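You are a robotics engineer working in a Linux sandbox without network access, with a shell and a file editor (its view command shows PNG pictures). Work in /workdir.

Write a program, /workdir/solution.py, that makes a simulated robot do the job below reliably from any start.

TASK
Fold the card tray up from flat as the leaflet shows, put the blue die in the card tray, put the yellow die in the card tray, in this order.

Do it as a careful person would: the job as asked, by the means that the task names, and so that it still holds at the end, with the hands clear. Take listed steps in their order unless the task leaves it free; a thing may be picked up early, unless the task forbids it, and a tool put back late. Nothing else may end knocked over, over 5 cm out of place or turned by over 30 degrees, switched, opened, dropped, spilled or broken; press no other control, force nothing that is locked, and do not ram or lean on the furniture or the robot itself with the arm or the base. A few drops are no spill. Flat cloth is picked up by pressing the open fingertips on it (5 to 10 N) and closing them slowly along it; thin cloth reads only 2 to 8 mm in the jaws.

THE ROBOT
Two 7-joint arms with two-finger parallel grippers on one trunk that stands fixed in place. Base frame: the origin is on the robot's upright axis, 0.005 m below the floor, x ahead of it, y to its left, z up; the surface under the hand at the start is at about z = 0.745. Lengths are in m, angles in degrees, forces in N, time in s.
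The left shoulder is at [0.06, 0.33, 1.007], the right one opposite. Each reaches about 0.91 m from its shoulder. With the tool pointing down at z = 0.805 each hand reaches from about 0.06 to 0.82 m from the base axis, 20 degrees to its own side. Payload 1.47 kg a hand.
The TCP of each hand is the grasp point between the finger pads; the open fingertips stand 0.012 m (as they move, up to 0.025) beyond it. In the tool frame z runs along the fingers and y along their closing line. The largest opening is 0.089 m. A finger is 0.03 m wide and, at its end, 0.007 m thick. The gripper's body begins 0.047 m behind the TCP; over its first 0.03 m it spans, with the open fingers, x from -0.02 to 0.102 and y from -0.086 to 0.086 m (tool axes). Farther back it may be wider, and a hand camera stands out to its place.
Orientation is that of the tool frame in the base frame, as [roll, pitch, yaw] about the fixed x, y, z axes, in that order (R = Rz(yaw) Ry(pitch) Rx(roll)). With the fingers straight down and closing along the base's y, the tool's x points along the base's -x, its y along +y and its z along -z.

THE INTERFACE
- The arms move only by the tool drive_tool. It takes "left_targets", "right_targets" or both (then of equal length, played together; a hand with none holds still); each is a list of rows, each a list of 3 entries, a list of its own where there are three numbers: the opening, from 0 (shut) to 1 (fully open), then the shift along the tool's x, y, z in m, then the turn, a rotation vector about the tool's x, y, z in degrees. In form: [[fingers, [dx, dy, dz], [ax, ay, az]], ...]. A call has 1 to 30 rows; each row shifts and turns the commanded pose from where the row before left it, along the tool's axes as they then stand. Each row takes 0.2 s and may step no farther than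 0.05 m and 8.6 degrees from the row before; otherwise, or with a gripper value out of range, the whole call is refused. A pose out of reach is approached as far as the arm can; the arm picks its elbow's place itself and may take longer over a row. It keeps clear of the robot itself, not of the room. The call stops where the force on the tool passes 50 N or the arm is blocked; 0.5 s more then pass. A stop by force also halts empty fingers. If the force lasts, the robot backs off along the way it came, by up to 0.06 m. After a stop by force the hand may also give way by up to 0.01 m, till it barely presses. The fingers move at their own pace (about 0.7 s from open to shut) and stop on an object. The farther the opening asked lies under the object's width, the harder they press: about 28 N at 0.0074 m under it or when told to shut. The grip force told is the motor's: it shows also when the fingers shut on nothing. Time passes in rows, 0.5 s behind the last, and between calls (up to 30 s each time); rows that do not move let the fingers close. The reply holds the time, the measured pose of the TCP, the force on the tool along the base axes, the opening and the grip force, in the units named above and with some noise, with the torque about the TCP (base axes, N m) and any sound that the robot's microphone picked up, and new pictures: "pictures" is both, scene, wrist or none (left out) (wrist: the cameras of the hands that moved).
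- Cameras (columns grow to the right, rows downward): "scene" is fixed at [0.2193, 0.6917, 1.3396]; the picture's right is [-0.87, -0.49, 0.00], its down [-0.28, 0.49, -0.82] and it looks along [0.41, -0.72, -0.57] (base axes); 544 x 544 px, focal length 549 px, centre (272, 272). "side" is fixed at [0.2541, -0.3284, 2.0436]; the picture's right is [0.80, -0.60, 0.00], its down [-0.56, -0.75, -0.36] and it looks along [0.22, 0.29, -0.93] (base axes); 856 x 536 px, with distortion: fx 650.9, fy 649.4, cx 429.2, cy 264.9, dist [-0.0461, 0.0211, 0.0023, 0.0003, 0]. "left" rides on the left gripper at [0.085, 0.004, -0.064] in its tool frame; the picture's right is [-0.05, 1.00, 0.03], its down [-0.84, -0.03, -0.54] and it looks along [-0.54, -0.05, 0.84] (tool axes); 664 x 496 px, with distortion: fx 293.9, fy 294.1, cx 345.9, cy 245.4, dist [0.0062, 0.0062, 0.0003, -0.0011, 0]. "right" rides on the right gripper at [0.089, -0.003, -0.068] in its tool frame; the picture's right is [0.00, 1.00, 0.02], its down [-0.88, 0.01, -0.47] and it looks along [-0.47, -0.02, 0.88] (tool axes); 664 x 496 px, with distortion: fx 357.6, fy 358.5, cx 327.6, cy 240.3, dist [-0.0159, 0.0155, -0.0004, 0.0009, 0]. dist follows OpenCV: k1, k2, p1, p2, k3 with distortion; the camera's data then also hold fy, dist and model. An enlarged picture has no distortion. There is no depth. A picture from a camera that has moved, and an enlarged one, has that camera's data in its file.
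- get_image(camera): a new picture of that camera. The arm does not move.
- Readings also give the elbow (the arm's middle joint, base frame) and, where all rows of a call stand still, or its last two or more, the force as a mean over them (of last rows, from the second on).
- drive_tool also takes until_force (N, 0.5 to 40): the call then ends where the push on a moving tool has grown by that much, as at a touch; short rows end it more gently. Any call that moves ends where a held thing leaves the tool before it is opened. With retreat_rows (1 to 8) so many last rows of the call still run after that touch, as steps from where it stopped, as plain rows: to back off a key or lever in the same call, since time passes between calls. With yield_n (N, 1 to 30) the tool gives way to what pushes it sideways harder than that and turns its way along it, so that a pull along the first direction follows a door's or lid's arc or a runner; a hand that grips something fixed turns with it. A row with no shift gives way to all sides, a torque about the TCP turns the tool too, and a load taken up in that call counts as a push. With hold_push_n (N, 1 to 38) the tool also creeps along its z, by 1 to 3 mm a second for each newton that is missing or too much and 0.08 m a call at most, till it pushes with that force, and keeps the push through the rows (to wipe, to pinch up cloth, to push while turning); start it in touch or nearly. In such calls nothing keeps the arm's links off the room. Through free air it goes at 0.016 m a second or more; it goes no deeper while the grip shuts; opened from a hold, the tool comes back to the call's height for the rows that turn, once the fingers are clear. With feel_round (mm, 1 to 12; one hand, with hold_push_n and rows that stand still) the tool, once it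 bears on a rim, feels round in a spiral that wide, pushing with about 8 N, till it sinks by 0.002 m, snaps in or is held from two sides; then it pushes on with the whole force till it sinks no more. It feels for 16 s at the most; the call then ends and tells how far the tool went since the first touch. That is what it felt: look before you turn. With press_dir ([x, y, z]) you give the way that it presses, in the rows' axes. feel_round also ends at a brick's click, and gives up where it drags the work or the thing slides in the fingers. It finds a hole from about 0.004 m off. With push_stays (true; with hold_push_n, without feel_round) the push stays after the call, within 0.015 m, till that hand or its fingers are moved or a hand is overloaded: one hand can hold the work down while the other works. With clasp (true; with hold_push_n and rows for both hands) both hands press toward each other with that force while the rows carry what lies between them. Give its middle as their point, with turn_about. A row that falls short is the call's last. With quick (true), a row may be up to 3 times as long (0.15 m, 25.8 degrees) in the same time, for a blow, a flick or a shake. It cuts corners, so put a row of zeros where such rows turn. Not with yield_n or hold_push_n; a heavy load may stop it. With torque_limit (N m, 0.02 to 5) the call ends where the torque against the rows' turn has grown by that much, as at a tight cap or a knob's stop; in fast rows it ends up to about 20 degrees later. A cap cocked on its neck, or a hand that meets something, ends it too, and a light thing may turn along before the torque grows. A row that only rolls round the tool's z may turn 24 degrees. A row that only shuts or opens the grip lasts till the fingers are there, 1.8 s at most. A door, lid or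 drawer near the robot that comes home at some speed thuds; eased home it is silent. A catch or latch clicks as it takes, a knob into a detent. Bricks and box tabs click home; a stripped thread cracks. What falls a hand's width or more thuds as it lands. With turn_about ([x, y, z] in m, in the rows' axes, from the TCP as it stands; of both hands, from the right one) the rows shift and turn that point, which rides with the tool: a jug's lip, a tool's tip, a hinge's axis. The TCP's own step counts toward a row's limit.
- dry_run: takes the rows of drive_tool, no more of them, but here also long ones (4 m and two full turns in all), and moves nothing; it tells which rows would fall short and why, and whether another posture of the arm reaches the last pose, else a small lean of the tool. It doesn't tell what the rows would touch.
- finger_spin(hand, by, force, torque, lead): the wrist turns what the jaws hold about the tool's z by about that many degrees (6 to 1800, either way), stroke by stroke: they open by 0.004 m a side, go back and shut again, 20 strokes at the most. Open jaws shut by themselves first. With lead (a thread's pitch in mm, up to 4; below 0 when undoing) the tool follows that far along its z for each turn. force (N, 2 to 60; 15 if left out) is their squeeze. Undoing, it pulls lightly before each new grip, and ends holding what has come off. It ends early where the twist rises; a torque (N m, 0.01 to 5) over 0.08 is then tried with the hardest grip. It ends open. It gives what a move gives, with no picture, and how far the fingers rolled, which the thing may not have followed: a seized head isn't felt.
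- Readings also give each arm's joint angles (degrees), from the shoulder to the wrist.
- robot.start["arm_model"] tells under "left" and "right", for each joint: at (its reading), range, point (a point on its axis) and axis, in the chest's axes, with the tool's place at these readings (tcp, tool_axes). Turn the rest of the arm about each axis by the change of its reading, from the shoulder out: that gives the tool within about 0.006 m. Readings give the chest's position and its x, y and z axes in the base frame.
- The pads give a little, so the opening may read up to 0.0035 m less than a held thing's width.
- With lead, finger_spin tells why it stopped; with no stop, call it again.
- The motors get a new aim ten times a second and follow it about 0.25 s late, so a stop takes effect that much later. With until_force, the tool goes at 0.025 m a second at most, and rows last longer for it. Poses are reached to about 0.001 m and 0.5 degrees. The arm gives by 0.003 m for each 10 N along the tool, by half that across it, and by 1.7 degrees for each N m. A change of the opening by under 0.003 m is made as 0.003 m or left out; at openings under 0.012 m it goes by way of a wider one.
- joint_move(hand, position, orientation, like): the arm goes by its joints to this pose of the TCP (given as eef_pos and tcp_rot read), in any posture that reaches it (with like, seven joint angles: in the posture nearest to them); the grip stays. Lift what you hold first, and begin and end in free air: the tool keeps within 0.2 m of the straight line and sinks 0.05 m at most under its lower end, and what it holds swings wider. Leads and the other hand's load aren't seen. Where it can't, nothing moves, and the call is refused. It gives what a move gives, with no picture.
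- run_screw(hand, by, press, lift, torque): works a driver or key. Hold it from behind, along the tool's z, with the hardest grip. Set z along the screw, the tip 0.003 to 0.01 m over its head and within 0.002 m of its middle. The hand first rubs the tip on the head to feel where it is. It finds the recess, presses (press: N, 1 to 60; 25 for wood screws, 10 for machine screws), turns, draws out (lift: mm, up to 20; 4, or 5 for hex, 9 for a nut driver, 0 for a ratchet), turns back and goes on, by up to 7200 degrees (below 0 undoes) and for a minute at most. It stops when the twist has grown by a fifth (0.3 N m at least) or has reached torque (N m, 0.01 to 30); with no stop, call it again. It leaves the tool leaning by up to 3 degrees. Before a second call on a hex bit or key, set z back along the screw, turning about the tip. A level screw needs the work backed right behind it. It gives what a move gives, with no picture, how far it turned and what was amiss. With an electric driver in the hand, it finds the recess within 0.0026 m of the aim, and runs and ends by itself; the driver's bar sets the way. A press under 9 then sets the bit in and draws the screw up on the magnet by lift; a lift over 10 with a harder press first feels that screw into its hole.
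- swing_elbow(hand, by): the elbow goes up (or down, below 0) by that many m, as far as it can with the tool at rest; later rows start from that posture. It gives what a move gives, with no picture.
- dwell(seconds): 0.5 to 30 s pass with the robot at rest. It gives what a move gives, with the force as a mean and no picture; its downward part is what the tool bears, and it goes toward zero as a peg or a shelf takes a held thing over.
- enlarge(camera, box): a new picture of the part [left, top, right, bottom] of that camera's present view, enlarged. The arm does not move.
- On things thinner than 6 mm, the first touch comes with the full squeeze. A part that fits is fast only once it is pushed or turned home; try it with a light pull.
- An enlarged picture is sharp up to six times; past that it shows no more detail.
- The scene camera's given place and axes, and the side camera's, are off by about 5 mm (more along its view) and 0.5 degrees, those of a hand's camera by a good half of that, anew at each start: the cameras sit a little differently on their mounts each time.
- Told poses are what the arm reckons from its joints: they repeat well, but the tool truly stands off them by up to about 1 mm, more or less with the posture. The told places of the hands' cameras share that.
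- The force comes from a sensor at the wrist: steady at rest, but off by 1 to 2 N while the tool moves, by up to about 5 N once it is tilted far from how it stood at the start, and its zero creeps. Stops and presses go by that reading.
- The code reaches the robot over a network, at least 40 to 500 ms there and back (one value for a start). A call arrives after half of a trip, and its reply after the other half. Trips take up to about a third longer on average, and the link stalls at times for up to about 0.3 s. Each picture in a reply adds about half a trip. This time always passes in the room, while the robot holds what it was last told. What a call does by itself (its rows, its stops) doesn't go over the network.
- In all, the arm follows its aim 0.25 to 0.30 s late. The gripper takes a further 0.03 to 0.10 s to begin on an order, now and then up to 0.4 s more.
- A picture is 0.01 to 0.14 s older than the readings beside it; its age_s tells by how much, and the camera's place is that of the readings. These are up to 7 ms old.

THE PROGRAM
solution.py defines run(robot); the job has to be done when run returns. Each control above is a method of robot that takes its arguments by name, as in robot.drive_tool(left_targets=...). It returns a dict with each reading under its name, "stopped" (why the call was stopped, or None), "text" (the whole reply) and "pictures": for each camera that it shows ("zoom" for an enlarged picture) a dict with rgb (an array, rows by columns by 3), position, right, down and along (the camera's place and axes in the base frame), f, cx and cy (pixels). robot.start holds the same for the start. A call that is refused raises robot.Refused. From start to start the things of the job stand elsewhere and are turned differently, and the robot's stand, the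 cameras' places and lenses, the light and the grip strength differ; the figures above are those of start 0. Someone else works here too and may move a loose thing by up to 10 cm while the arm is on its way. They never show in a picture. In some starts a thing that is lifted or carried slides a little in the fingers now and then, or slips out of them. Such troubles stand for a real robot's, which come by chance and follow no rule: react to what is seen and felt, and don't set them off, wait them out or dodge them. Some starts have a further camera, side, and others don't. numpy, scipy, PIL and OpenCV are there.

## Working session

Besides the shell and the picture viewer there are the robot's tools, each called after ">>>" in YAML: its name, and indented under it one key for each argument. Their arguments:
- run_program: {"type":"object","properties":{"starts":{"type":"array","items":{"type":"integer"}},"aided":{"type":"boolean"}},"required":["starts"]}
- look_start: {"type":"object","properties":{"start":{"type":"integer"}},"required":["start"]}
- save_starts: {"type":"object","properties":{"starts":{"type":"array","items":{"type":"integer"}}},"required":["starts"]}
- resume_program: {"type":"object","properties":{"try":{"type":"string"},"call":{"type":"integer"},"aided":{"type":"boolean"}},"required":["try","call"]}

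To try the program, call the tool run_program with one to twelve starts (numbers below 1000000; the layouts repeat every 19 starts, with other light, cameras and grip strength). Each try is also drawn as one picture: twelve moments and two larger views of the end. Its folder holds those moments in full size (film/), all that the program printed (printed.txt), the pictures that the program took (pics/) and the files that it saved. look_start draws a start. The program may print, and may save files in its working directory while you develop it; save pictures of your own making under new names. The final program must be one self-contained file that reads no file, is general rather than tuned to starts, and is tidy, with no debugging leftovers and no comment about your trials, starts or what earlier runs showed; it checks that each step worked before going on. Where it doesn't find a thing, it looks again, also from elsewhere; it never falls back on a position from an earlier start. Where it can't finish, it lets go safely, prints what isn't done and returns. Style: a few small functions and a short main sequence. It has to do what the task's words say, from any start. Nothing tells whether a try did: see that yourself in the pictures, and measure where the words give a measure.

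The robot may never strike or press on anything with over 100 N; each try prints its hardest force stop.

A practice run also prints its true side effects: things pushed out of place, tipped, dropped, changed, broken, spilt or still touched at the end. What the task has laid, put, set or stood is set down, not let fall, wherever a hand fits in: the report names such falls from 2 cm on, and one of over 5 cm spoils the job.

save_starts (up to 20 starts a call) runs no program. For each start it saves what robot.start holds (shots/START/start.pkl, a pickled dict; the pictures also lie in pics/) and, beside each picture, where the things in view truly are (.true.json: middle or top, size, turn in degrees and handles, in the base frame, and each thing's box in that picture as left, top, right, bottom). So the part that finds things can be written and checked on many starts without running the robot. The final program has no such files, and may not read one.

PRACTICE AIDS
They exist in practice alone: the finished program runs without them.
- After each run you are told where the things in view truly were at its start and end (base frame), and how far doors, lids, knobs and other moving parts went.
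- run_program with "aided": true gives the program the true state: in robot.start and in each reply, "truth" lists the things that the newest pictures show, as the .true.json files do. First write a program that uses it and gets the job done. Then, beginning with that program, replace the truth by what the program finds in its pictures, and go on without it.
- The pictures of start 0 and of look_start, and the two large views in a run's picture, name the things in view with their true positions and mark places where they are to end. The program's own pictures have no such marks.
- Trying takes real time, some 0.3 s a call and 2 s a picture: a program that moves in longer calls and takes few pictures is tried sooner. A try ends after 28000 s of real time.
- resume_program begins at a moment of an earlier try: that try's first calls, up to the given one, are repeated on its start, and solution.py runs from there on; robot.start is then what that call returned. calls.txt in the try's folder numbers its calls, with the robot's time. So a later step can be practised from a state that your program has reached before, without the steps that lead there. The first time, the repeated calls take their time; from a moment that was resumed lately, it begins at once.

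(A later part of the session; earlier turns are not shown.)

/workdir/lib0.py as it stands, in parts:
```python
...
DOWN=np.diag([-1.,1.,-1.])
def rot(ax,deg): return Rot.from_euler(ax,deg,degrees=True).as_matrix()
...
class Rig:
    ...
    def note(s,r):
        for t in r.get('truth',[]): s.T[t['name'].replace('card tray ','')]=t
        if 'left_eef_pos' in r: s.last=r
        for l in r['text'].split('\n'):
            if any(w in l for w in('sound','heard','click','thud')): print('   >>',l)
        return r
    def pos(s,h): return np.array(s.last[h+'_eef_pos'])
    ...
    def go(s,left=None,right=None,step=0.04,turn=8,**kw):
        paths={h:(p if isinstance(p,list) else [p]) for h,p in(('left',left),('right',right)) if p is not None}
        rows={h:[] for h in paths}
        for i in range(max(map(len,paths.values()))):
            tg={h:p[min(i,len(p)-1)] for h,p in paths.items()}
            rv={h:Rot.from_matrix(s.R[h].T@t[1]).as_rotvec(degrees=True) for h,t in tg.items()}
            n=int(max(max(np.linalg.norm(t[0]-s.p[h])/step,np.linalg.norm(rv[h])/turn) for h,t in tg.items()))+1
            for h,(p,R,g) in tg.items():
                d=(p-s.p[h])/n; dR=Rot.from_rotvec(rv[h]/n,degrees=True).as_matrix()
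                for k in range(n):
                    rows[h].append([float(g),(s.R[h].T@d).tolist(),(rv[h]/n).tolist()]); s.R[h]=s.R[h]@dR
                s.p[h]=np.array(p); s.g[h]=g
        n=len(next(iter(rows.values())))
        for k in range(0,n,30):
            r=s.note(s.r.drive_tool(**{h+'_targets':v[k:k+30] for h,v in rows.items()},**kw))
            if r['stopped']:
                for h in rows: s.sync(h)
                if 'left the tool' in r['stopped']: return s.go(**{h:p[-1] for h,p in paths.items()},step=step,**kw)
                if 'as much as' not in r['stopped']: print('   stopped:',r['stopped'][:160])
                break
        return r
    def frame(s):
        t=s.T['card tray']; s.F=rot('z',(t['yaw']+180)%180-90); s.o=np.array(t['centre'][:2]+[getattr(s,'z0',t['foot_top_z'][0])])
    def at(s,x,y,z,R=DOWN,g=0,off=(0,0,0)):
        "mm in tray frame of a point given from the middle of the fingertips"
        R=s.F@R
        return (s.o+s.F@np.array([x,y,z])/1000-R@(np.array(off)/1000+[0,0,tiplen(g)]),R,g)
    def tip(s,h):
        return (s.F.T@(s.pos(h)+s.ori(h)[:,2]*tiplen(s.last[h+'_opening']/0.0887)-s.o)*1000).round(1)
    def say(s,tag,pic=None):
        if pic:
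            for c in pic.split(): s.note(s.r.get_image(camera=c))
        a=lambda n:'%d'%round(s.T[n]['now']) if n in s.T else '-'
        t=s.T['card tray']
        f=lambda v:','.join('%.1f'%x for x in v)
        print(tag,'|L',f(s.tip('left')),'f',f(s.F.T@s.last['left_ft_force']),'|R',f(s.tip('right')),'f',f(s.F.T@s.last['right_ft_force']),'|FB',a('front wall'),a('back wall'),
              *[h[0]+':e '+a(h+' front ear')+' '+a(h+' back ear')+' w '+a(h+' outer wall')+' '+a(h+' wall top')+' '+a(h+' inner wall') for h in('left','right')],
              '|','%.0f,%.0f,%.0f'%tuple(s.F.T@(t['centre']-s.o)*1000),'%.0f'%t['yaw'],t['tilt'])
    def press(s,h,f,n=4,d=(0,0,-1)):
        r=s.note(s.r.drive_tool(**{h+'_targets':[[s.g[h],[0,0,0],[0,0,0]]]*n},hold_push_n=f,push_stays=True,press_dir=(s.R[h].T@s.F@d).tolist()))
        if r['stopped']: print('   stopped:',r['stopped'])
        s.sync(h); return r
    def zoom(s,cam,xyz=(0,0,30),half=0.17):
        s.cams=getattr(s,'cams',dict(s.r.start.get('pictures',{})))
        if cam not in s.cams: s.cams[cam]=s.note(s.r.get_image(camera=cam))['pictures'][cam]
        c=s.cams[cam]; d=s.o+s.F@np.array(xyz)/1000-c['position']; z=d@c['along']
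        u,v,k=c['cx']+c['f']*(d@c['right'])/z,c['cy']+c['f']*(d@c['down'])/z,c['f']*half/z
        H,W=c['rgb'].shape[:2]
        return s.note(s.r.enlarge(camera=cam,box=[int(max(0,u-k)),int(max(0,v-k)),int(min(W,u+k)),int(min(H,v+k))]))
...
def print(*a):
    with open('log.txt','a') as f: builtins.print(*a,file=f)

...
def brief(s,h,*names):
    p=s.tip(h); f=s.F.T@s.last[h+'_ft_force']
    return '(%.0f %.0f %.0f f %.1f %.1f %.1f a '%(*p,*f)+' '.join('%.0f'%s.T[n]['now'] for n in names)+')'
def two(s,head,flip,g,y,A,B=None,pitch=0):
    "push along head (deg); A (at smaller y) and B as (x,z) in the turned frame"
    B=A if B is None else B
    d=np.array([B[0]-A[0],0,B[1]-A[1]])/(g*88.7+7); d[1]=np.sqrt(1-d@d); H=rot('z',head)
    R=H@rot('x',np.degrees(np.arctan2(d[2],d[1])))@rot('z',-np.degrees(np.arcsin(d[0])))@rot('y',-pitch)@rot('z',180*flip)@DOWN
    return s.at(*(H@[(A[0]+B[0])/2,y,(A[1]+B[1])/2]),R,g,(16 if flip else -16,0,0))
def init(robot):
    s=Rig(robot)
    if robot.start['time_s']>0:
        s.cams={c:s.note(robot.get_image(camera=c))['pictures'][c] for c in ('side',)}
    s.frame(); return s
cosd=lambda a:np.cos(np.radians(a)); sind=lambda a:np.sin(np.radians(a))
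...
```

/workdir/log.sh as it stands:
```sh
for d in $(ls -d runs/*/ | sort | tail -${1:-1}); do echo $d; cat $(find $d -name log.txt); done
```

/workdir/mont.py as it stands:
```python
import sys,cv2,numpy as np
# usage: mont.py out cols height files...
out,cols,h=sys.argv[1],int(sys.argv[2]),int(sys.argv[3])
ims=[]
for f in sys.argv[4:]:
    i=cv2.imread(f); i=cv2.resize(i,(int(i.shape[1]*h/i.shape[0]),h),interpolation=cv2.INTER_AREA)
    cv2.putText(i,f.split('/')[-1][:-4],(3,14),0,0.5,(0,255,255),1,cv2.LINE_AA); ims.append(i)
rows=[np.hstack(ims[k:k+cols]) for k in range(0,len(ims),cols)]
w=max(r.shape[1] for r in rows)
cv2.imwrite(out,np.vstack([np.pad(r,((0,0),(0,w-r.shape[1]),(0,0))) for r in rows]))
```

View /tmp/m.png

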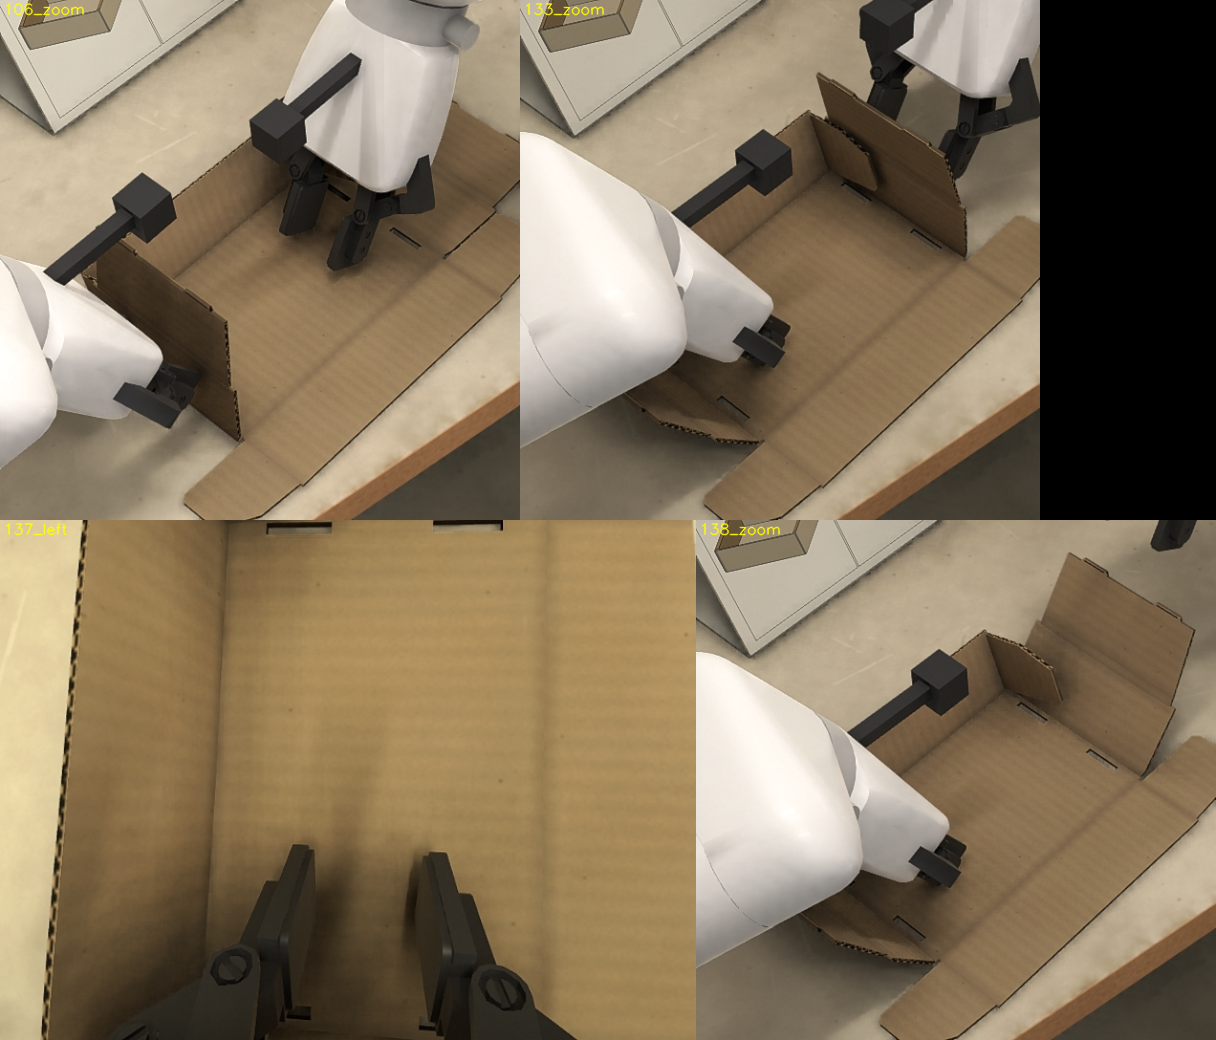

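```bash
cd /workdir && cat >> lib0.py <<'EOF'
def balls(p,R,g):
    w=g*44.3; L=[(-40,0,-110,25),(88,0,-75,24),(70,0,-100,10),(55,0,-120,10),(0,0,-160,48),(0,0,-200,48),(0,0,-250,60)]
    for k in(1,-1): L+=[(0,k*(w+2),0,16),(0,k*(w+6),-25,16),(0,k*(w+20),-50,18),(0,k*(w+22),-75,18),(0,k*12,-88,40),(0,k*8,-120,42)]
    L=np.array(L,float); return p*1000+L[:,:3]@R.T,L[:,3]
def gap(a,b):
    (p,r),(q,t)=balls(*a),balls(*b); return (np.linalg.norm(p[:,None]-q,axis=2)-r[:,None]-t).min()
EOF
python - <<'EOF'
import re
t=open('/workdir/lib0.py').read()
t=t.replace("""            for h,(p,R,g) in tg.items():
                d=(p""","""            cur=lambda h,u:(s.p[h]+(tg[h][0]-s.p[h])*u,s.R[h]@Rot.from_rotvec(rv[h]*u,degrees=True).as_matrix(),tg[h][2]) if h in tg else (s.p[h],s.R[h],s.g[h])
            s.gap=min([getattr(s,'gap',999)]+[gap(cur('left',u),cur('right',u)) for u in np.linspace(0,1,n+2)])
            for h,(p,R,g) in tg.items():
                d=(p""")
t=t.replace("""'%.0f'%t['yaw'],t['tilt'])""","""'%.1f'%t['yaw'],t['tilt'],'gap %.0f'%getattr(s,'gap',999),'t %.0f'%s.last['time_s']); s.gap=999""")
open('/workdir/lib0.py','w').write(t)
EOF
cat > e7.py <<'EOF'
RH={'left':rot('x',-30)@rot('z',90)@DOWN,'right':rot('x',30)@rot('z',-90)@DOWN}
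SG={'left':1,'right':-1}; OT={'left':'right','right':'left'}
def rise(s,h,z=0.1): s.go(**{h:(s.p[h]+[0,0,max(0.001,z-s.tip(h)[2]/1000)],s.R[h],s.g[h])})
def park(s,h,R=None):
    rise(s,h,0.12); s.go(**{h:s.at(0,190*SG[h],140,RH[h] if R is None else R,0.4)})
def pin(s,h,x,y,f=28,z=120):
    s.frame(); rise(s,h,z/1000); y*=SG[h]
    s.go(**{h:[s.at(x,y,z,RH[h],0.4),s.at(x,y,18,RH[h],0.4)]})
    s.go(**{h:s.at(x,y,-5,RH[h],0.4)},until_force=4,step=0.002); s.press(h,f,6); s.frame()
def step(s,h,P,n,edge,F,name,up=7,bias=3.5):
    push=lambda:-n@s.last[h+'_ft_force']
    x=edge-5
    s.go(**{h:[P((x-3,90)),P((x-3,25)),P((x,4),(x-bias,6))]}); f0=push()
    s.go(**{h:P((x,-4),(x-bias,-2))},until_force=2,step=0.001)
    z=(s.p[h]-P((x,0),(x-bias,2))[0])[2]*1000-0.8
    x=edge+F*0.7
    for k in range(3):
        s.go(**{h:P((x,z),(x-bias,z+2.5))},step=0.004)
        f=push()-f0; x+=(F-f)*0.7
        if f>F*0.75: break
    s.go(**{h:P((x+1,z+up+2),(x+1-bias,z+2.5))},step=0.003)
    f2=push()-f0; x+=1+(F-f2)*0.7; dz=(s.p[h]-s.pos(h))[2]*1000; z+=dz; a=s.T[name]['now']
    s.go(**{h:[P((x,z+up+2),(x-bias,z+2.5)),P((x+.5,z+up+2),(x+.5,z+2.5)),P((x+.5-bias,z+up+2),(x+1,z+4)),P((x+1-bias,z+up+3),(x+1.5,z+7))]},step=0.003)
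    print(name,'[z%.1f k%d x%.1f f%.1f>%.1f dz%.1f a%.1f f%.1f a%.1f]'%(z,k,x-edge,f,f2,dz,a,push()-f0,s.T[name]['now']),s.tip(h))
    return x-edge
def wall(s,name,sg):
    head=0 if sg>0 else 180
    def P(A,B=None,y=-10):
        B=B or A
        return two(s,head,sg<0,0.45,y*sg,*((B,A) if sg>0 else (A,B)),pitch=-1.5)
    s.go(right=P((-125,110),y=-150))
    pre=step(s,'right',P,s.F[:,0]*sg,-114,9,name); path=[]
    for a,y in ((20,-10),(35,-10),(50,-12),(65,-22),(80,-35)):
        x,z=-61.5-(52-pre)*cosd(a),min(42,-3+52*sind(a)); path.append(P((x-3,z+2),(x,z),y))
    s.go(right=path,step=0.006); o=[brief(s,'right',name)]; s.say('  '); s.frame()
    arc=lambda b:P((-61.5-40*cosd(b),1.5+40*sind(b)),y=-45)
    s.go(right=[arc(b) for b in (100,115,133)],step=0.008); o.append(brief(s,'right',name))
    s.note(s.r.dwell(seconds=10)); o.append(brief(s,'right',name))
    s.go(right=[arc(110),P((-70,42),y=-45),P((-90,60),y=-45),P((-90,90),y=-80),P((-60,120),y=-170)],step=0.02); print(*o,brief(s,'right',name)); s.say('  ')
def ears(s,h):
    sg=SG[h]; R=DOWN
    for sx,name in ((-1,h+' front ear'),(1,h+' back ear')):
        s.frame(); w='front wall' if sx<0 else 'back wall'
        def E(a,r=34,z=12):
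            x=65-r*sind(a)+cosd(a)*1.5; y=95+r*cosd(a)+sind(a)*1.5
            return s.at(sx*(x+16*np.clip(2*cosd(a),-1,1)),sg*(y+9*np.clip(3*sind(a),0,1)),z,R,0.03)
        s.go(**{h:[s.at(sx*112,sg*128,90,R,0.03),s.at(sx*112,sg*128,12,R,0.03)]}); o=[name]
        for aa in ((0,30),(60,90),(120,145)):
            s.go(**{h:[E(a) for a in aa]},step=0.008); o.append(brief(s,h,name,w))
        s.note(s.r.dwell(seconds=5)); o.append(brief(s,h,name,w))
        s.go(**{h:[E(120),E(90),E(70),E(70,z=90)]},step=0.015); print(*o,brief(s,h,name,w))
    s.say('  ')
def outer(s,h):
    s.frame(); sg=SG[h]; N=[h+' outer wall',h+' wall top',h+' inner wall']
    def P(A,B=None,pitch=-1.5): return two(s,-90*sg,1,0.62,0,A,B,pitch=pitch)
    pre=step(s,h,P,-sg*s.F[:,1],-212,4,N[0],up=10); o=[]
    for x,z,p in ((-206,22,0),(-196,42,10),(-175,62,20),(-145,72,25),(-120,70,25),(-95,70,25)):
        s.go(**{h:P((x,z),pitch=p)},step=0.008); o.append(brief(s,h,*N))
    s.note(s.r.dwell(seconds=3)); o.append(brief(s,h,*N))
    s.go(**{h:[P((-170,70),pitch=25),P((-210,80),pitch=25)]},step=0.02); print(*o,brief(s,h,*N)); s.say('  ')
def span(s,h,I,O):
    sg=SG[h]; d=np.subtract(O,I)
    return s.at(0,sg*(I[0]+O[0])/2,(I[1]+O[1])/2,rot('x',sg*np.degrees(np.arctan2(d[1],d[0])))@DOWN,np.hypot(*d)/88.7)
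def roll(s,h):
    s.frame(); N=[h+' outer wall',h+' wall top',h+' inner wall','front wall','back wall']; o=[]
    Q=lambda I,O=None:span(s,h,I,O or (I[0]+37,I[1]-26))
    s.go(**{h:[Q((215,130)),Q((205,75))]})
    W=[((165,75),),((135,88),),((105,92),),((80,86),),((64,72),(100,44)),((57,56),(100,36)),((57,45),(100,30)),((60,35),(100,25)),((65,27),(100,21)),((72,20),(100,18)),((79,17),(100,16)),((85,16),(100,16)),((90,16),(100,16))]
    for i,w in enumerate(W):
        s.go(**{h:Q(*w)},step=0.005); print(w,brief(s,h,*N),'g %.1f %.1f'%(s.last[h+'_opening']*1000,s.last[h+'_grasp_force']))
        if i in(6,9): s.zoom('scene')
    s.go(**{h:[(s.p[h],s.R[h],0)]*3}); print(brief(s,h,*N),'g %.1f %.1f'%(s.last[h+'_opening']*1000,s.last[h+'_grasp_force'])); s.say('pinch',h)
    s.go(**{h:[(s.p[h],s.R[h],0.35)]*3}); rise(s,h); s.say('done',h)
def run(robot):
    s=init(robot); s.say('','scene')
    s.go(left=s.at(0,80,120,RH['left'],0.4),right=s.at(-20,-150,120,DOWN,0.45)); s.say('','left right')
    pin(s,'left',-15,45); wall(s,'back wall',-1)
    pin(s,'left',15,45,z=25); wall(s,'front wall',1)
    pin(s,'left',0,50,z=25); ears(s,'right'); park(s,'right'); park(s,'left',DOWN)
    pin(s,'right',0,42); ears(s,'left'); park(s,'left'); outer(s,'left'); park(s,'left'); park(s,'right')
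    pin(s,'left',0,42); outer(s,'right'); park(s,'right',DOWN); s.say('outer','left'); s.zoom('scene')
    roll(s,'right'); park(s,'right'); park(s,'left',DOWN); s.zoom('scene')
    pin(s,'right',0,36); roll(s,'left'); park(s,'left'); park(s,'right'); s.say('end'); s.zoom('scene')
EOF
cat lib0.py e7.py > solution.py; python -c "import solution"
```

```text
(no output)
```

>>> run_program:
  starts: [3]
  aided: true

```text
start 3: the program ran to its end; ended at 328 s after 170 calls; force stops 0; side effects: none; picture: runs/018_start3/film.png
truly, at the start (base frame, m): card tray middle [0.494, 0.032, 0.738], turned -88.0 degrees; blue die middle [0.572, 0.286, 0.749], turned 62.0 degrees; card tray inside top [0.498, 0.032, 0.739], turned -88.0 degrees; yellow die middle [0.551, -0.357, 0.747], turned -157.0 degrees; card tray left inner wall middle [0.488, 0.216, 0.738], turned to 0.0 degrees (shut 90.0, open 0.0); card tray left wall top middle [0.489, 0.187, 0.738], turned to 0.0 degrees (shut 90.0, open 0.0); card tray left outer wall middle [0.49, 0.157, 0.738], turned to 0.0 degrees (shut 90.0, open 0.0); card tray left front ear middle [0.403, 0.151, 0.738], turned to 0.0 degrees (shut 90.0, open 0.0); card tray left back ear middle [0.577, 0.157, 0.738], turned to 0.0 degrees (shut 90.0, open 0.0); card tray right inner wall middle [0.5, -0.152, 0.738], turned to 0.0 degrees (shut 90.0, open 0.0); card tray right front ear middle [0.412, -0.093, 0.738], turned to 0.0 degrees (shut 90.0, open 0.0); card tray right wall top middle [0.499, -0.123, 0.738], turned to 0.0 degrees (shut 90.0, open 0.0); card tray right outer wall middle [0.498, -0.093, 0.738], turned to 0.0 degrees (shut 90.0, open 0.0); card tray right back ear middle [0.585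, -0.087, 0.738], turned to 0.0 degrees (shut 90.0, open 0.0); card tray front wall middle [0.406, 0.029, 0.738], turned to 0.0 degrees (shut 90.0, open 0.0); card tray back wall middle [0.582, 0.035, 0.738], turned to 0.0 degrees (shut 90.0, open 0.0)
truly, at the end (base frame, m): card tray middle [0.504, 0.009, 0.738], turned -88.0 degrees; blue die middle [0.572, 0.286, 0.749], turned 62.0 degrees; card tray inside top [0.508, 0.009, 0.739], turned -88.0 degrees; yellow die middle [0.551, -0.357, 0.747], turned -157.0 degrees; card tray left inner wall middle [0.5, 0.119, 0.806], turned to 45.8 degrees (shut 90.0, open 0.0); card tray left wall top middle [0.5, 0.138, 0.785], turned to 34.4 degrees (shut 90.0, open 0.0); card tray right wall top middle [0.508, -0.112, 0.786], turned to 89.1 degrees (shut 90.0, open 0.0); card tray right inner wall middle [0.507, -0.086, 0.8], turned to 1.4 degrees (shut 90.0, open 0.0); card tray right outer wall middle [0.508, -0.102, 0.761], turned to 61.2 degrees (shut 90.0, open 0.0); card tray left outer wall middle [0.5, 0.123, 0.76], turned to 55.0 degrees (shut 90.0, open 0.0); card tray left back ear middle [0.542, 0.108, 0.769], turned to 83.8 degrees (shut 90.0, open 0.0); card tray right back ear middle [0.548, -0.08, 0.769], turned to 99.3 degrees (shut 90.0, open 0.0); card tray right front ear middle [0.421, -0.116, 0.738], turned to 0.0 degrees (shut 90.0, open 0.0); card tray left front ear middle [0.413, 0.128, 0.739], turned to 0.9 degrees (shut 90.0, open 0.0); card tray back wall middle [0.571, 0.011, 0.764], turned to 76.6 degrees (shut 90.0, open 0.0); card tray front wall middle [0.416, 0.006, 0.738], turned to 1.2 degrees (shut 90.0, open 0.0)
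truly, parts that move: card tray left inner wall turns from 90 (shut) to 0 (open) degrees: 0 at the start, 0 to 85.5 on the way, 45.8 at the end; card tray left wall top turns from 90 (shut) to 0 (open) degrees: 0 at the start, 0 to 71.1 on the way, 34.4 at the end; card tray left outer wall turns from 90 (shut) to 0 (open) degrees: 0 at the start, 0 to 96.3 on the way, 55 at the end; card tray left front ear turns from 90 (shut) to 0 (open) degrees: 0 at the start, 0 to 0.9 on the way, 0.9 at the end; card tray left back ear turns from 90 (shut) to 0 (open) degrees: 0 at the start, 0 to 143.5 on the way, 83.8 at the end; card tray right inner wall turns from 90 (shut) to 0 (open) degrees: 0 at the start, -6.1 to 12.6 on the way, 1.4 at the end; card tray right front ear turns from 90 (shut) to 0 (open) degrees: 0 at the start, 0 to 0 on the way, 0 at the end; card tray right wall top turns from 90 (shut) to 0 (open) degrees: 0 at the start, 0 to 152 on the way, 89.1 at the end
```

```bash
cd /workdir && sh log.sh
```

```text
runs/018_start3/
 |L -12.9,216.1,244.4 f 0.0,0.0,0.0 |R -75.8,-211.3,267.7 f 0.0,0.0,0.0 |FB 0 0 l:e 0 0 w 0 0 0 r:e 0 0 w 0 0 0 | 0,0,2 -88.0 0 gap 999 t 0
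 |L -0.4,80.3,119.5 f 0.6,-0.2,0.1 |R -19.3,-150.4,119.9 f 0.3,-0.3,-0.3 |FB 0 0 l:e 0 0 w 0 0 0 r:e 0 0 w 0 0 0 | 0,0,2 -88.0 0 gap 124 t 4
back wall [z-0.5 k0 x9.1 f8.0>7.4 dz-0.3 a8.9 f8.6 a12.3] [127.1 -15.8   7.7]
   |L -15.6,43.8,10.5 f -6.4,3.3,27.0 |R 89.1,-33.6,45.0 f 4.5,2.3,-0.1 |FB 0 74 l:e 0 0 w 0 0 0 r:e 0 0 w 0 0 0 | -3,-2,2 -90.0 0 gap -5 t 24
(89 -34 45 f 4.5 2.3 -0.1 a 74) (53 -43 34 f 2.5 0.9 3.4 a 127) (52 -44 34 f 2.4 1.4 2.5 a 129) (77 -170 120 f 0.2 0.3 -0.4 a 76)
   |L -13.7,45.0,10.5 f -6.2,3.0,26.6 |R 77.2,-169.5,119.8 f 0.2,0.3,-0.4 |FB 0 76 l:e 0 0 w 0 0 0 r:e 0 0 w 0 0 0 | 0,-1,2 -90.0 0 gap 5 t 41
front wall [z1.5 k0 x11.8 f7.7>3.8 dz1.8 a5.5 f-0.1 a1.3] [-117.9  -11.2   10.2]
   |L 18.7,44.3,10.3 f -2.3,4.2,28.0 |R -86.1,-35.9,42.8 f 0.1,0.5,-0.4 |FB 1 76 l:e 0 0 w 0 0 0 r:e 0 0 w 0 0 0 | 8,0,2 -88.0 0 gap 39 t 62
(-86 -36 43 f 0.1 0.5 -0.4 a 1) (-51 -44 32 f -0.0 -0.1 -0.5 a 1) (-51 -44 32 f -0.1 0.1 -0.5 a 1) (-77 -170 121 f 0.1 0.1 -0.4 a 1)
   |L 12.2,43.7,10.3 f -2.2,4.3,28.0 |R -77.0,-169.5,121.2 f 0.1,0.1,-0.4 |FB 1 76 l:e 0 0 w 0 0 0 r:e 0 0 w 0 0 0 | 0,0,2 -88.0 0 gap 11 t 78
right front ear (-66 -133 13 f -0.0 -0.1 -0.4 a 0 1) (-33 -104 12 f 0.4 -0.0 -0.5 a 0 1) (-29 -76 13 f 0.1 -0.3 -0.5 a 0 1) (-30 -76 13 f 0.1 -0.2 -0.5 a 0 1) (-46 -117 90 f 0.3 -0.4 -0.6 a 0 1)
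right back ear (64 -134 13 f 1.7 -0.5 -1.0 a 25 90) (30 -105 13 f -0.0 -0.8 0.2 a 104 82) (27 -77 13 f -0.0 -0.8 0.0 a 142 75) (27 -77 13 f -0.2 -0.4 0.0 a 141 75) (44 -117 91 f 0.1 -0.2 -0.4 a 82 73)
   |L 4.3,50.0,10.4 f -4.1,3.7,26.8 |R 43.8,-116.7,91.0 f 0.1,-0.2,-0.4 |FB 1 73 l:e 0 0 w 0 0 0 r:e 0 82 w 0 0 0 | 1,-0,2 -88.0 0 gap 29 t 118
left front ear (-66 134 13 f -0.0 -0.1 0.2 a 0 1) (-32 105 13 f 0.1 -0.3 0.3 a 0 1) (-29 77 13 f 0.1 -0.1 0.0 a 0 1) (-29 77 13 f 0.2 -0.2 0.3 a 0 1) (-45 117 91 f 0.2 -0.1 0.0 a 0 1)
left back ear (64 134 12 f 1.8 -0.5 0.2 a 24 90) (31 105 14 f -1.5 0.9 3.9 a 105 82) (27 76 12 f -0.5 0.0 0.6 a 144 74) (27 76 12 f -0.5 0.1 0.3 a 143 74) (45 116 91 f 0.2 -0.0 0.1 a 84 73)
   |L 44.7,116.5,90.8 f 0.2,-0.0,0.1 |R -0.3,-42.6,10.0 f -6.8,-3.9,26.6 |FB 1 73 l:e 0 84 w 0 0 0 r:e 0 82 w 0 0 0 | 0,0,2 -88.0 0 gap 24 t 171
left outer wall [z0.2 k0 x4.2 f3.8>3.6 dz0.4 a3.7 f6.3 a4.2] [  1.3 228.    9.9]
(1 223 22 f 1.1 2.4 0.3 a 10 7 6) (-0 212 39 f -0.4 2.4 0.4 a 16 12 11) (0 190 57 f 0.6 1.9 0.4 a 27 18 13) (-1 160 65 f 1.0 1.4 -0.7 a 51 11 6) (-0 135 63 f 0.9 1.9 0.9 a 70 10 4) (-0 109 64 f -0.3 1.7 0.7 a 92 8 3) (0 110 64 f 0.3 1.2 0.2 a 92 8 3) (0 224 74 f 0.9 0.1 0.6 a 49 6 1)
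   |L 0.1,224.4,73.6 f 0.9,0.1,0.6 |R 0.5,-42.2,10.1 f -5.9,-4.0,27.5 |FB 1 73 l:e 0 84 w 49 6 1 r:e 0 82 w 0 0 0 | 1,1,2 -88.0 0 gap 52 t 197
right outer wall [z0.5 k0 x3.9 f3.9>4.0 dz1.0 a3.5 f6.2 a4.2] [  -0.8 -228.3   10.2]
(-0 -223 21 f -0.8 -2.1 -0.9 a 9 7 6) (0 -212 39 f -0.1 -2.6 -1.1 a 15 12 11) (1 -190 56 f 0.7 -1.9 -0.2 a 27 17 12) (0 -160 65 f 0.3 -2.0 -0.5 a 51 12 6) (-0 -134 63 f -0.5 -2.0 0.0 a 71 9 4) (1 -110 63 f -0.7 -1.6 0.1 a 91 8 3) (1 -110 63 f 0.4 -1.4 -1.1 a 91 8 3) (0 -224 73 f -0.1 -0.1 -0.6 a 49 5 1)
   |L 2.2,43.2,10.4 f -4.1,5.4,27.4 |R 0.3,-224.4,73.4 f -0.1,-0.1,-0.6 |FB 1 73 l:e 0 84 w 49 6 1 r:e 0 82 w 49 5 1 | 0,0,2 -88.0 0 gap 52 t 234
outer |L 2.2,43.2,10.4 f -4.0,4.7,27.4 |R 0.2,-190.9,139.1 f -0.1,-0.1,-0.8 |FB 1 73 l:e 0 84 w 49 6 1 r:e 0 82 w 49 5 1 | 0,0,2 -88.0 0 gap 143 t 238
((165, 75),) (1 -185 65 f -3.4 -5.0 6.4 a 46 12 8 1 73) g 45.6 0.8
((135, 88),) (1 -154 77 f -0.9 -1.7 4.1 a 59 18 13 1 73) g 45.6 0.8
((105, 92),) (0 -124 78 f -0.4 -0.8 -0.4 a 84 10 4 1 73) g 45.1 0.0
((80, 86),) (1 -100 73 f -0.7 -1.3 0.3 a 96 15 8 1 72) g 45.1 0.4
((64, 72), (100, 44)) (1 -82 59 f -0.0 -0.2 2.6 a 104 26 13 1 69) g 45.6 1.6
((57, 56), (100, 36)) (1 -78 47 f 0.7 -0.4 2.2 a 106 55 12 1 66) g 48.8 1.5
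((57, 45), (100, 30)) (1 -76 42 f -1.2 0.6 8.9 a 108 67 12 1 66) g 47.3 3.3
((60, 35), (100, 25)) (1 -75 41 f -2.8 2.4 16.6 a 109 75 8 1 66) g 43.2 5.4
((65, 27), (100, 21)) (1 -81 26 f -0.4 1.0 3.1 a 105 118 7 1 64) g 35.5 0.8
((72, 20), (100, 18)) (1 -81 24 f -0.5 4.1 8.4 a 103 126 6 1 64) g 29.5 2.4
((79, 17), (100, 16)) (1 -86 24 f -2.2 1.8 12.9 a 96 138 2 1 64) g 24.8 9.1
((85, 16), (100, 16)) (1 -88 25 f -4.0 -0.6 16.8 a 93 147 -4 1 64) g 22.3 21.6
((90, 16), (100, 16)) (1 -90 25 f -4.0 -0.3 16.9 a 90 152 -6 1 64) g 21.1 23.0
(1 -90 25 f -3.8 -0.5 16.8 a 90 152 -6 1 64) g 20.8 22.5
pinch |L 2.5,42.9,10.4 f -3.7,3.9,26.4 |R 1.2,-90.3,25.4 f -3.8,-0.5,16.8 |FB 1 64 l:e 0 84 w 49 6 1 r:e 0 167 w 90 152 -6 | 1,-0,2 -88.0 0 gap 34 t 265
done |L 2.6,42.9,10.4 f -3.6,4.1,26.6 |R 1.9,-96.0,90.0 f 0.2,-0.7,-0.8 |FB 1 64 l:e 0 84 w 49 6 1 r:e 0 100 w 61 89 1 | 1,-1,2 -88.0 0 gap 32 t 269
((165, 75),) (-0 186 65 f -2.8 4.9 6.8 a 46 12 8 1 78) g 45.6 0.8
((135, 88),) (-0 154 78 f -1.4 1.9 5.4 a 57 20 14 1 78) g 45.6 2.0
((105, 92),) (-0 125 79 f 0.6 0.7 0.4 a 83 11 4 1 78) g 45.1 0.0
((80, 86),) (-0 100 73 f 1.1 1.9 1.3 a 94 18 8 1 79) g 45.1 0.1
((64, 72), (100, 44)) (-0 84 58 f 0.9 2.3 2.6 a 96 44 12 1 79) g 45.1 0.1
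((57, 56), (100, 36)) (-1 80 48 f 0.2 1.6 4.2 a 96 71 12 1 79) g 48.4 0.4
((57, 45), (100, 30)) (-0 75 47 f -1.9 -1.6 15.9 a 96 60 29 1 79) g 48.0 5.2
((60, 35), (100, 25)) (-0 74 47 f -8.4 3.4 31.5 a 96 50 45 1 78) g 45.6 10.7
((65, 27), (100, 21)) (-0 74 47 f -11.3 3.9 41.9 a 96 36 63 1 78) g 43.2 22.8
((72, 20), (100, 18)) (-0 74 46 f -10.7 -0.9 45.8 a 96 20 82 1 78) g 46.4 24.7
((79, 17), (100, 16)) (-0 74 45 f -10.6 -5.0 45.6 a 95 18 86 1 78) g 48.0 24.6
((85, 16), (100, 16)) (1 94 21 f 0.5 1.6 7.7 a 89 38 66 1 78) g 30.4 14.6
((90, 16), (100, 16)) (1 95 20 f 0.2 1.7 9.1 a 87 45 64 1 78) g 30.0 13.5
(1 96 20 f -0.1 1.7 9.1 a 87 45 64 1 78) g 30.0 14.9
pinch |L 0.6,95.6,19.9 f -0.1,1.7,9.1 |R 2.0,-11.5,10.0 f -3.4,-2.8,27.6 |FB 1 78 l:e 1 89 w 87 45 64 r:e 0 146 w 71 101 5 | 0,0,2 -88.0 0 gap 0 t 315
done |L -1.1,95.5,92.8 f 0.2,0.1,0.1 |R 2.0,-11.5,10.0 f -2.8,-2.3,26.7 |FB 1 78 l:e 1 84 w 55 34 46 r:e 0 147 w 71 101 5 | 0,0,2 -88.0 0 gap -1 t 319
end |L 0.5,190.0,139.3 f 0.6,-0.2,0.0 |R -0.7,-190.4,140.1 f 0.1,-0.2,-0.8 |FB 1 77 l:e 1 84 w 55 34 46 r:e 0 99 w 61 89 1 | -0,-1,2 -88.0 0 gap 9 t 328
```

```bash
cd /workdir && ls runs/018_start3/pics/*.png | tail -14; python mont.py /tmp/m.png 3 450 $(ls runs/018_start3/pics/*zoom.png)
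```

```text
runs/018_start3/pics/003_left.png
runs/018_start3/pics/004_right.png
runs/018_start3/pics/139_left.png
runs/018_start3/pics/140_zoom.png
runs/018_start3/pics/150_zoom.png
runs/018_start3/pics/154_zoom.png
runs/018_start3/pics/160_right.png
runs/018_start3/pics/163_right.png
runs/018_start3/pics/169_zoom.png
runs/018_start3/pics/184_zoom.png
runs/018_start3/pics/188_zoom.png
runs/018_start3/pics/194_left.png
runs/018_start3/pics/197_left.png
runs/018_start3/pics/203_zoom.png
```

View /tmp/m.png

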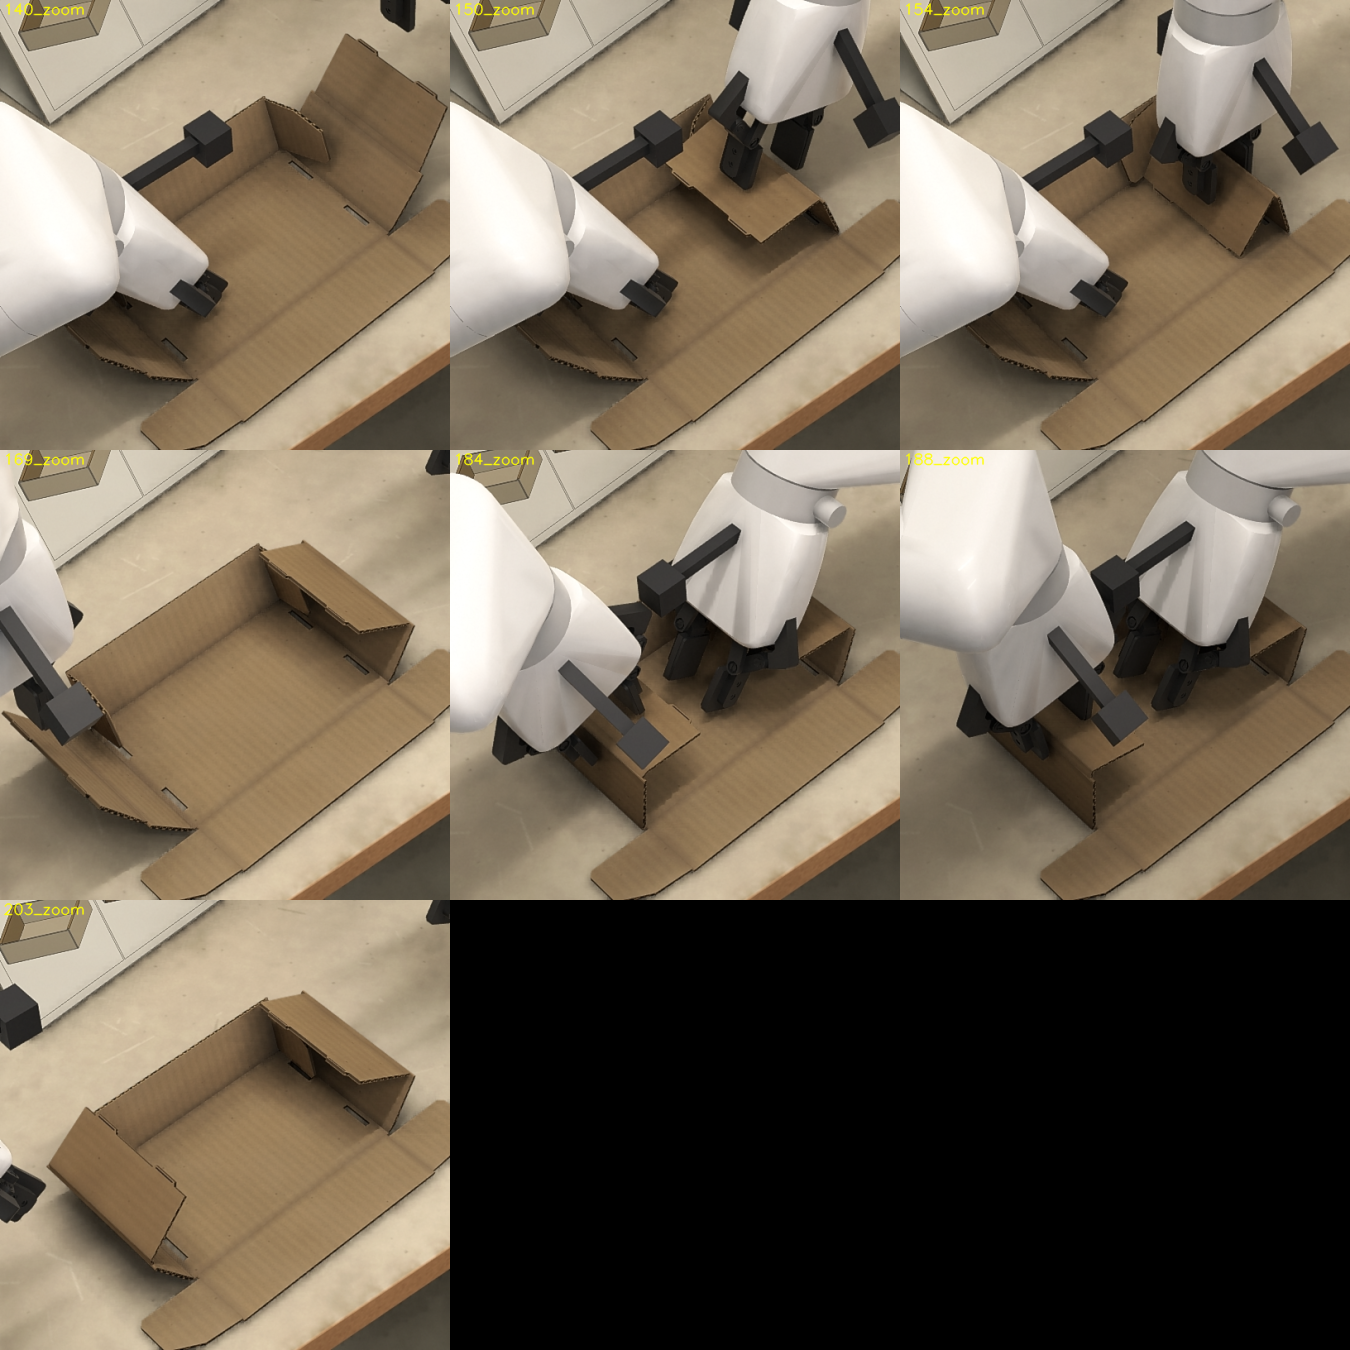

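```bash
cd /workdir && sed -n 14,32p runs/018_start3/calls.txt | tr '\n' ';'
python - <<'EOF'
t=open('/workdir/e7.py').read()
t=t[:t.index('def run(robot)')]
open('/workdir/lib1.py','w').write(t)
EOF
cat > e8.py <<'EOF'
def st(s,tag):
    t=s.T['card tray']; a,b=(np.array(s.T[n+' inner wall']['centre']) for n in('left','right')); d=s.F.T@(a-b)
    f=lambda v:','.join('%.1f'%x for x in v)
    print(tag,'L',f(s.tip('left')),'f',f(s.F.T@s.last['left_ft_force']),'m',(s.F.T@s.last['left_torque']).round(2),'R',f(s.tip('right')),'f',f(s.F.T@s.last['right_ft_force']),'a',s.T['front wall']['now'],'d',f(s.F.T@(t['centre']-s.o)*1000),'%.1f'%np.degrees(np.arctan2(-d[0],d[1])),t['tilt'])
def run(robot):
    s=init(robot); s.say('','scene left right')
    for (hx,hy,g,y) in ((15,45,.4,-10),(15,45,.4,45),(0,45,.9,-10)):
        s.frame(); rise(s,'left',.025)
        s.go(left=[s.at(hx,hy,25,RH['left'],g),s.at(hx,hy,18,RH['left'],g)])
        s.go(left=s.at(hx,hy,-5,RH['left'],g),until_force=4,step=0.002); st(s,'touch'); s.press('left',28,6); st(s,'press'); s.frame()
        P=lambda A,B=None:two(s,0,0,0.45,y,B or A,A,pitch=-1.5)
        s.go(right=[P((-125,110)),P((-122,25)),P((-119,4),(-122.5,6))])
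        s.go(right=P((-119,-4),(-122.5,-2)),until_force=2,step=0.001); z=(s.p['right']-P((-119,0),(-122.5,2))[0])[2]*1000-0.8; st(s,'down')
        for x in(-111,-108,-108,-108,-105,-105,-102,-102):
            s.go(right=P((x,z),(x-3.5,z+2.5)),step=0.004); st(s,x)
        s.go(right=[P((-125,5)),P((-125,110))]); st(s,'off')
EOF
cat lib0.py lib1.py e8.py > solution.py
```

```text
14 20.3 s drive_tool;15 23.8 s drive_tool;16 26.1 s drive_tool;17 36.8 s dwell;18 40.9 s drive_tool;19 42.0 s drive_tool;20 43.1 s drive_tool;21 44.2 s drive_tool;22 46.0 s drive_tool;23 47.9 s drive_tool;24 49.8 s drive_tool;25 52.1 s drive_tool;26 53.9 s drive_tool;27 55.2 s drive_tool;28 56.5 s drive_tool;29 58.2 s drive_tool;30 61.7 s drive_tool;31 64.0 s drive_tool;32 74.6 s dwell;
```

>>> resume_program:
  try: "runs/018_start3"
  call: 18
  aided: true

```text
start 3: the program ran to its end; ended at 101 s after 51 calls; force stops 0; side effects: card tray is still touched; picture: runs/019_start3/film.png
truly, at the start (base frame, m): card tray middle [0.494, 0.032, 0.738], turned -88.0 degrees; blue die middle [0.572, 0.286, 0.749], turned 62.0 degrees; card tray inside top [0.498, 0.032, 0.739], turned -88.0 degrees; yellow die middle [0.551, -0.357, 0.747], turned -157.0 degrees; card tray left inner wall middle [0.488, 0.216, 0.738], turned to 0.0 degrees (shut 90.0, open 0.0); card tray left wall top middle [0.489, 0.187, 0.738], turned to 0.0 degrees (shut 90.0, open 0.0); card tray left outer wall middle [0.49, 0.157, 0.738], turned to 0.0 degrees (shut 90.0, open 0.0); card tray left front ear middle [0.403, 0.151, 0.738], turned to 0.0 degrees (shut 90.0, open 0.0); card tray left back ear middle [0.577, 0.157, 0.738], turned to 0.0 degrees (shut 90.0, open 0.0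); card tray right inner wall middle [0.5, -0.152, 0.738], turned to 0.0 degrees (shut 90.0, open 0.0); card tray right front ear middle [0.412, -0.093, 0.738], turned to 0.0 degrees (shut 90.0, open 0.0); card tray right wall top middle [0.499, -0.123, 0.738], turned to 0.0 degrees (shut 90.0, open 0.0); card tray right outer wall middle [0.498, -0.093, 0.738], turned to 0.0 degrees (shut 90.0, open 0.0); card tray right back ear middle [0.585, -0.087, 0.738], turned to 0.0 degrees (shut 90.0, open 0.0); card tray front wall middle [0.406, 0.029, 0.738], turned to 0.0 degrees (shut 90.0, open 0.0); card tray back wall middle [0.582, 0.035, 0.738], turned to 0.0 degrees (shut 90.0, open 0.0)
truly, at the end (base frame, m): card tray middle [0.506, 0.028, 0.738], turned -88.0 degrees; blue die middle [0.572, 0.286, 0.749], turned 62.0 degrees; card tray inside top [0.51, 0.028, 0.739], turned -88.0 degrees; yellow die middle [0.551, -0.357, 0.747], turned -157.0 degrees; card tray left outer wall middle [0.502, 0.153, 0.738], turned to 0.1 degrees (shut 90.0, open 0.0); card tray back wall middle [0.575, 0.03, 0.763], turned to 72.7 degrees (shut 90.0, open 0.0); card tray left back ear middle [0.571, 0.152, 0.762], turned to 0.0 degrees (shut 90.0, open 0.0); card tray front wall middle [0.418, 0.025, 0.738], turned to 0.1 degrees (shut 90.0, open 0.0); card tray left wall top middle [0.501, 0.183, 0.738], turned to -0.0 degrees (shut 90.0, open 0.0); card tray left front ear middle [0.415, 0.147, 0.738], turned to 0.0 degrees (shut 90.0, open 0.0); card tray left inner wall middle [0.5, 0.212, 0.738], turned to -0.0 degrees (shut 90.0, open 0.0); card tray right outer wall middle [0.51, -0.097, 0.738], turned to 0.1 degrees (shut 90.0, open 0.0); card tray right front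 ear middle [0.423, -0.097, 0.738], turned to 0.0 degrees (shut 90.0, open 0.0); card tray right back ear middle [0.579, -0.092, 0.762], turned to 0.0 degrees (shut 90.0, open 0.0); card tray right wall top middle [0.511, -0.127, 0.738], turned to -0.0 degrees (shut 90.0, open 0.0); card tray right inner wall middle [0.512, -0.156, 0.738], turned to -0.0 degrees (shut 90.0, open 0.0)
truly, parts that move: card tray left inner wall turns from 90 (shut) to 0 (open) degrees: 0 at the start, 0 to 0 on the way, -0 at the end; card tray left wall top turns from 90 (shut) to 0 (open) degrees: 0 at the start, 0 to 0 on the way, -0 at the end; card tray left outer wall turns from 90 (shut) to 0 (open) degrees: 0 at the start, 0 to 0.1 on the way, 0.1 at the end; card tray left front ear turns from 90 (shut) to 0 (open) degrees: 0 at the start, 0 to 0 on the way, 0 at the end; card tray left back ear turns from 90 (shut) to 0 (open) degrees: 0 at the start, 0 to 0 on the way, 0 at the end; card tray right inner wall turns from 90 (shut) to 0 (open) degrees: 0 at the start, 0 to 0 on the way, -0 at the end; card tray right front ear turns from 90 (shut) to 0 (open) degrees: 0 at the start, 0 to 0 on the way, 0 at the end; card tray right wall top turns from 90 (shut) to 0 (open) degrees: 0 at the start, 0 to 0 on the way, -0 at the end
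```

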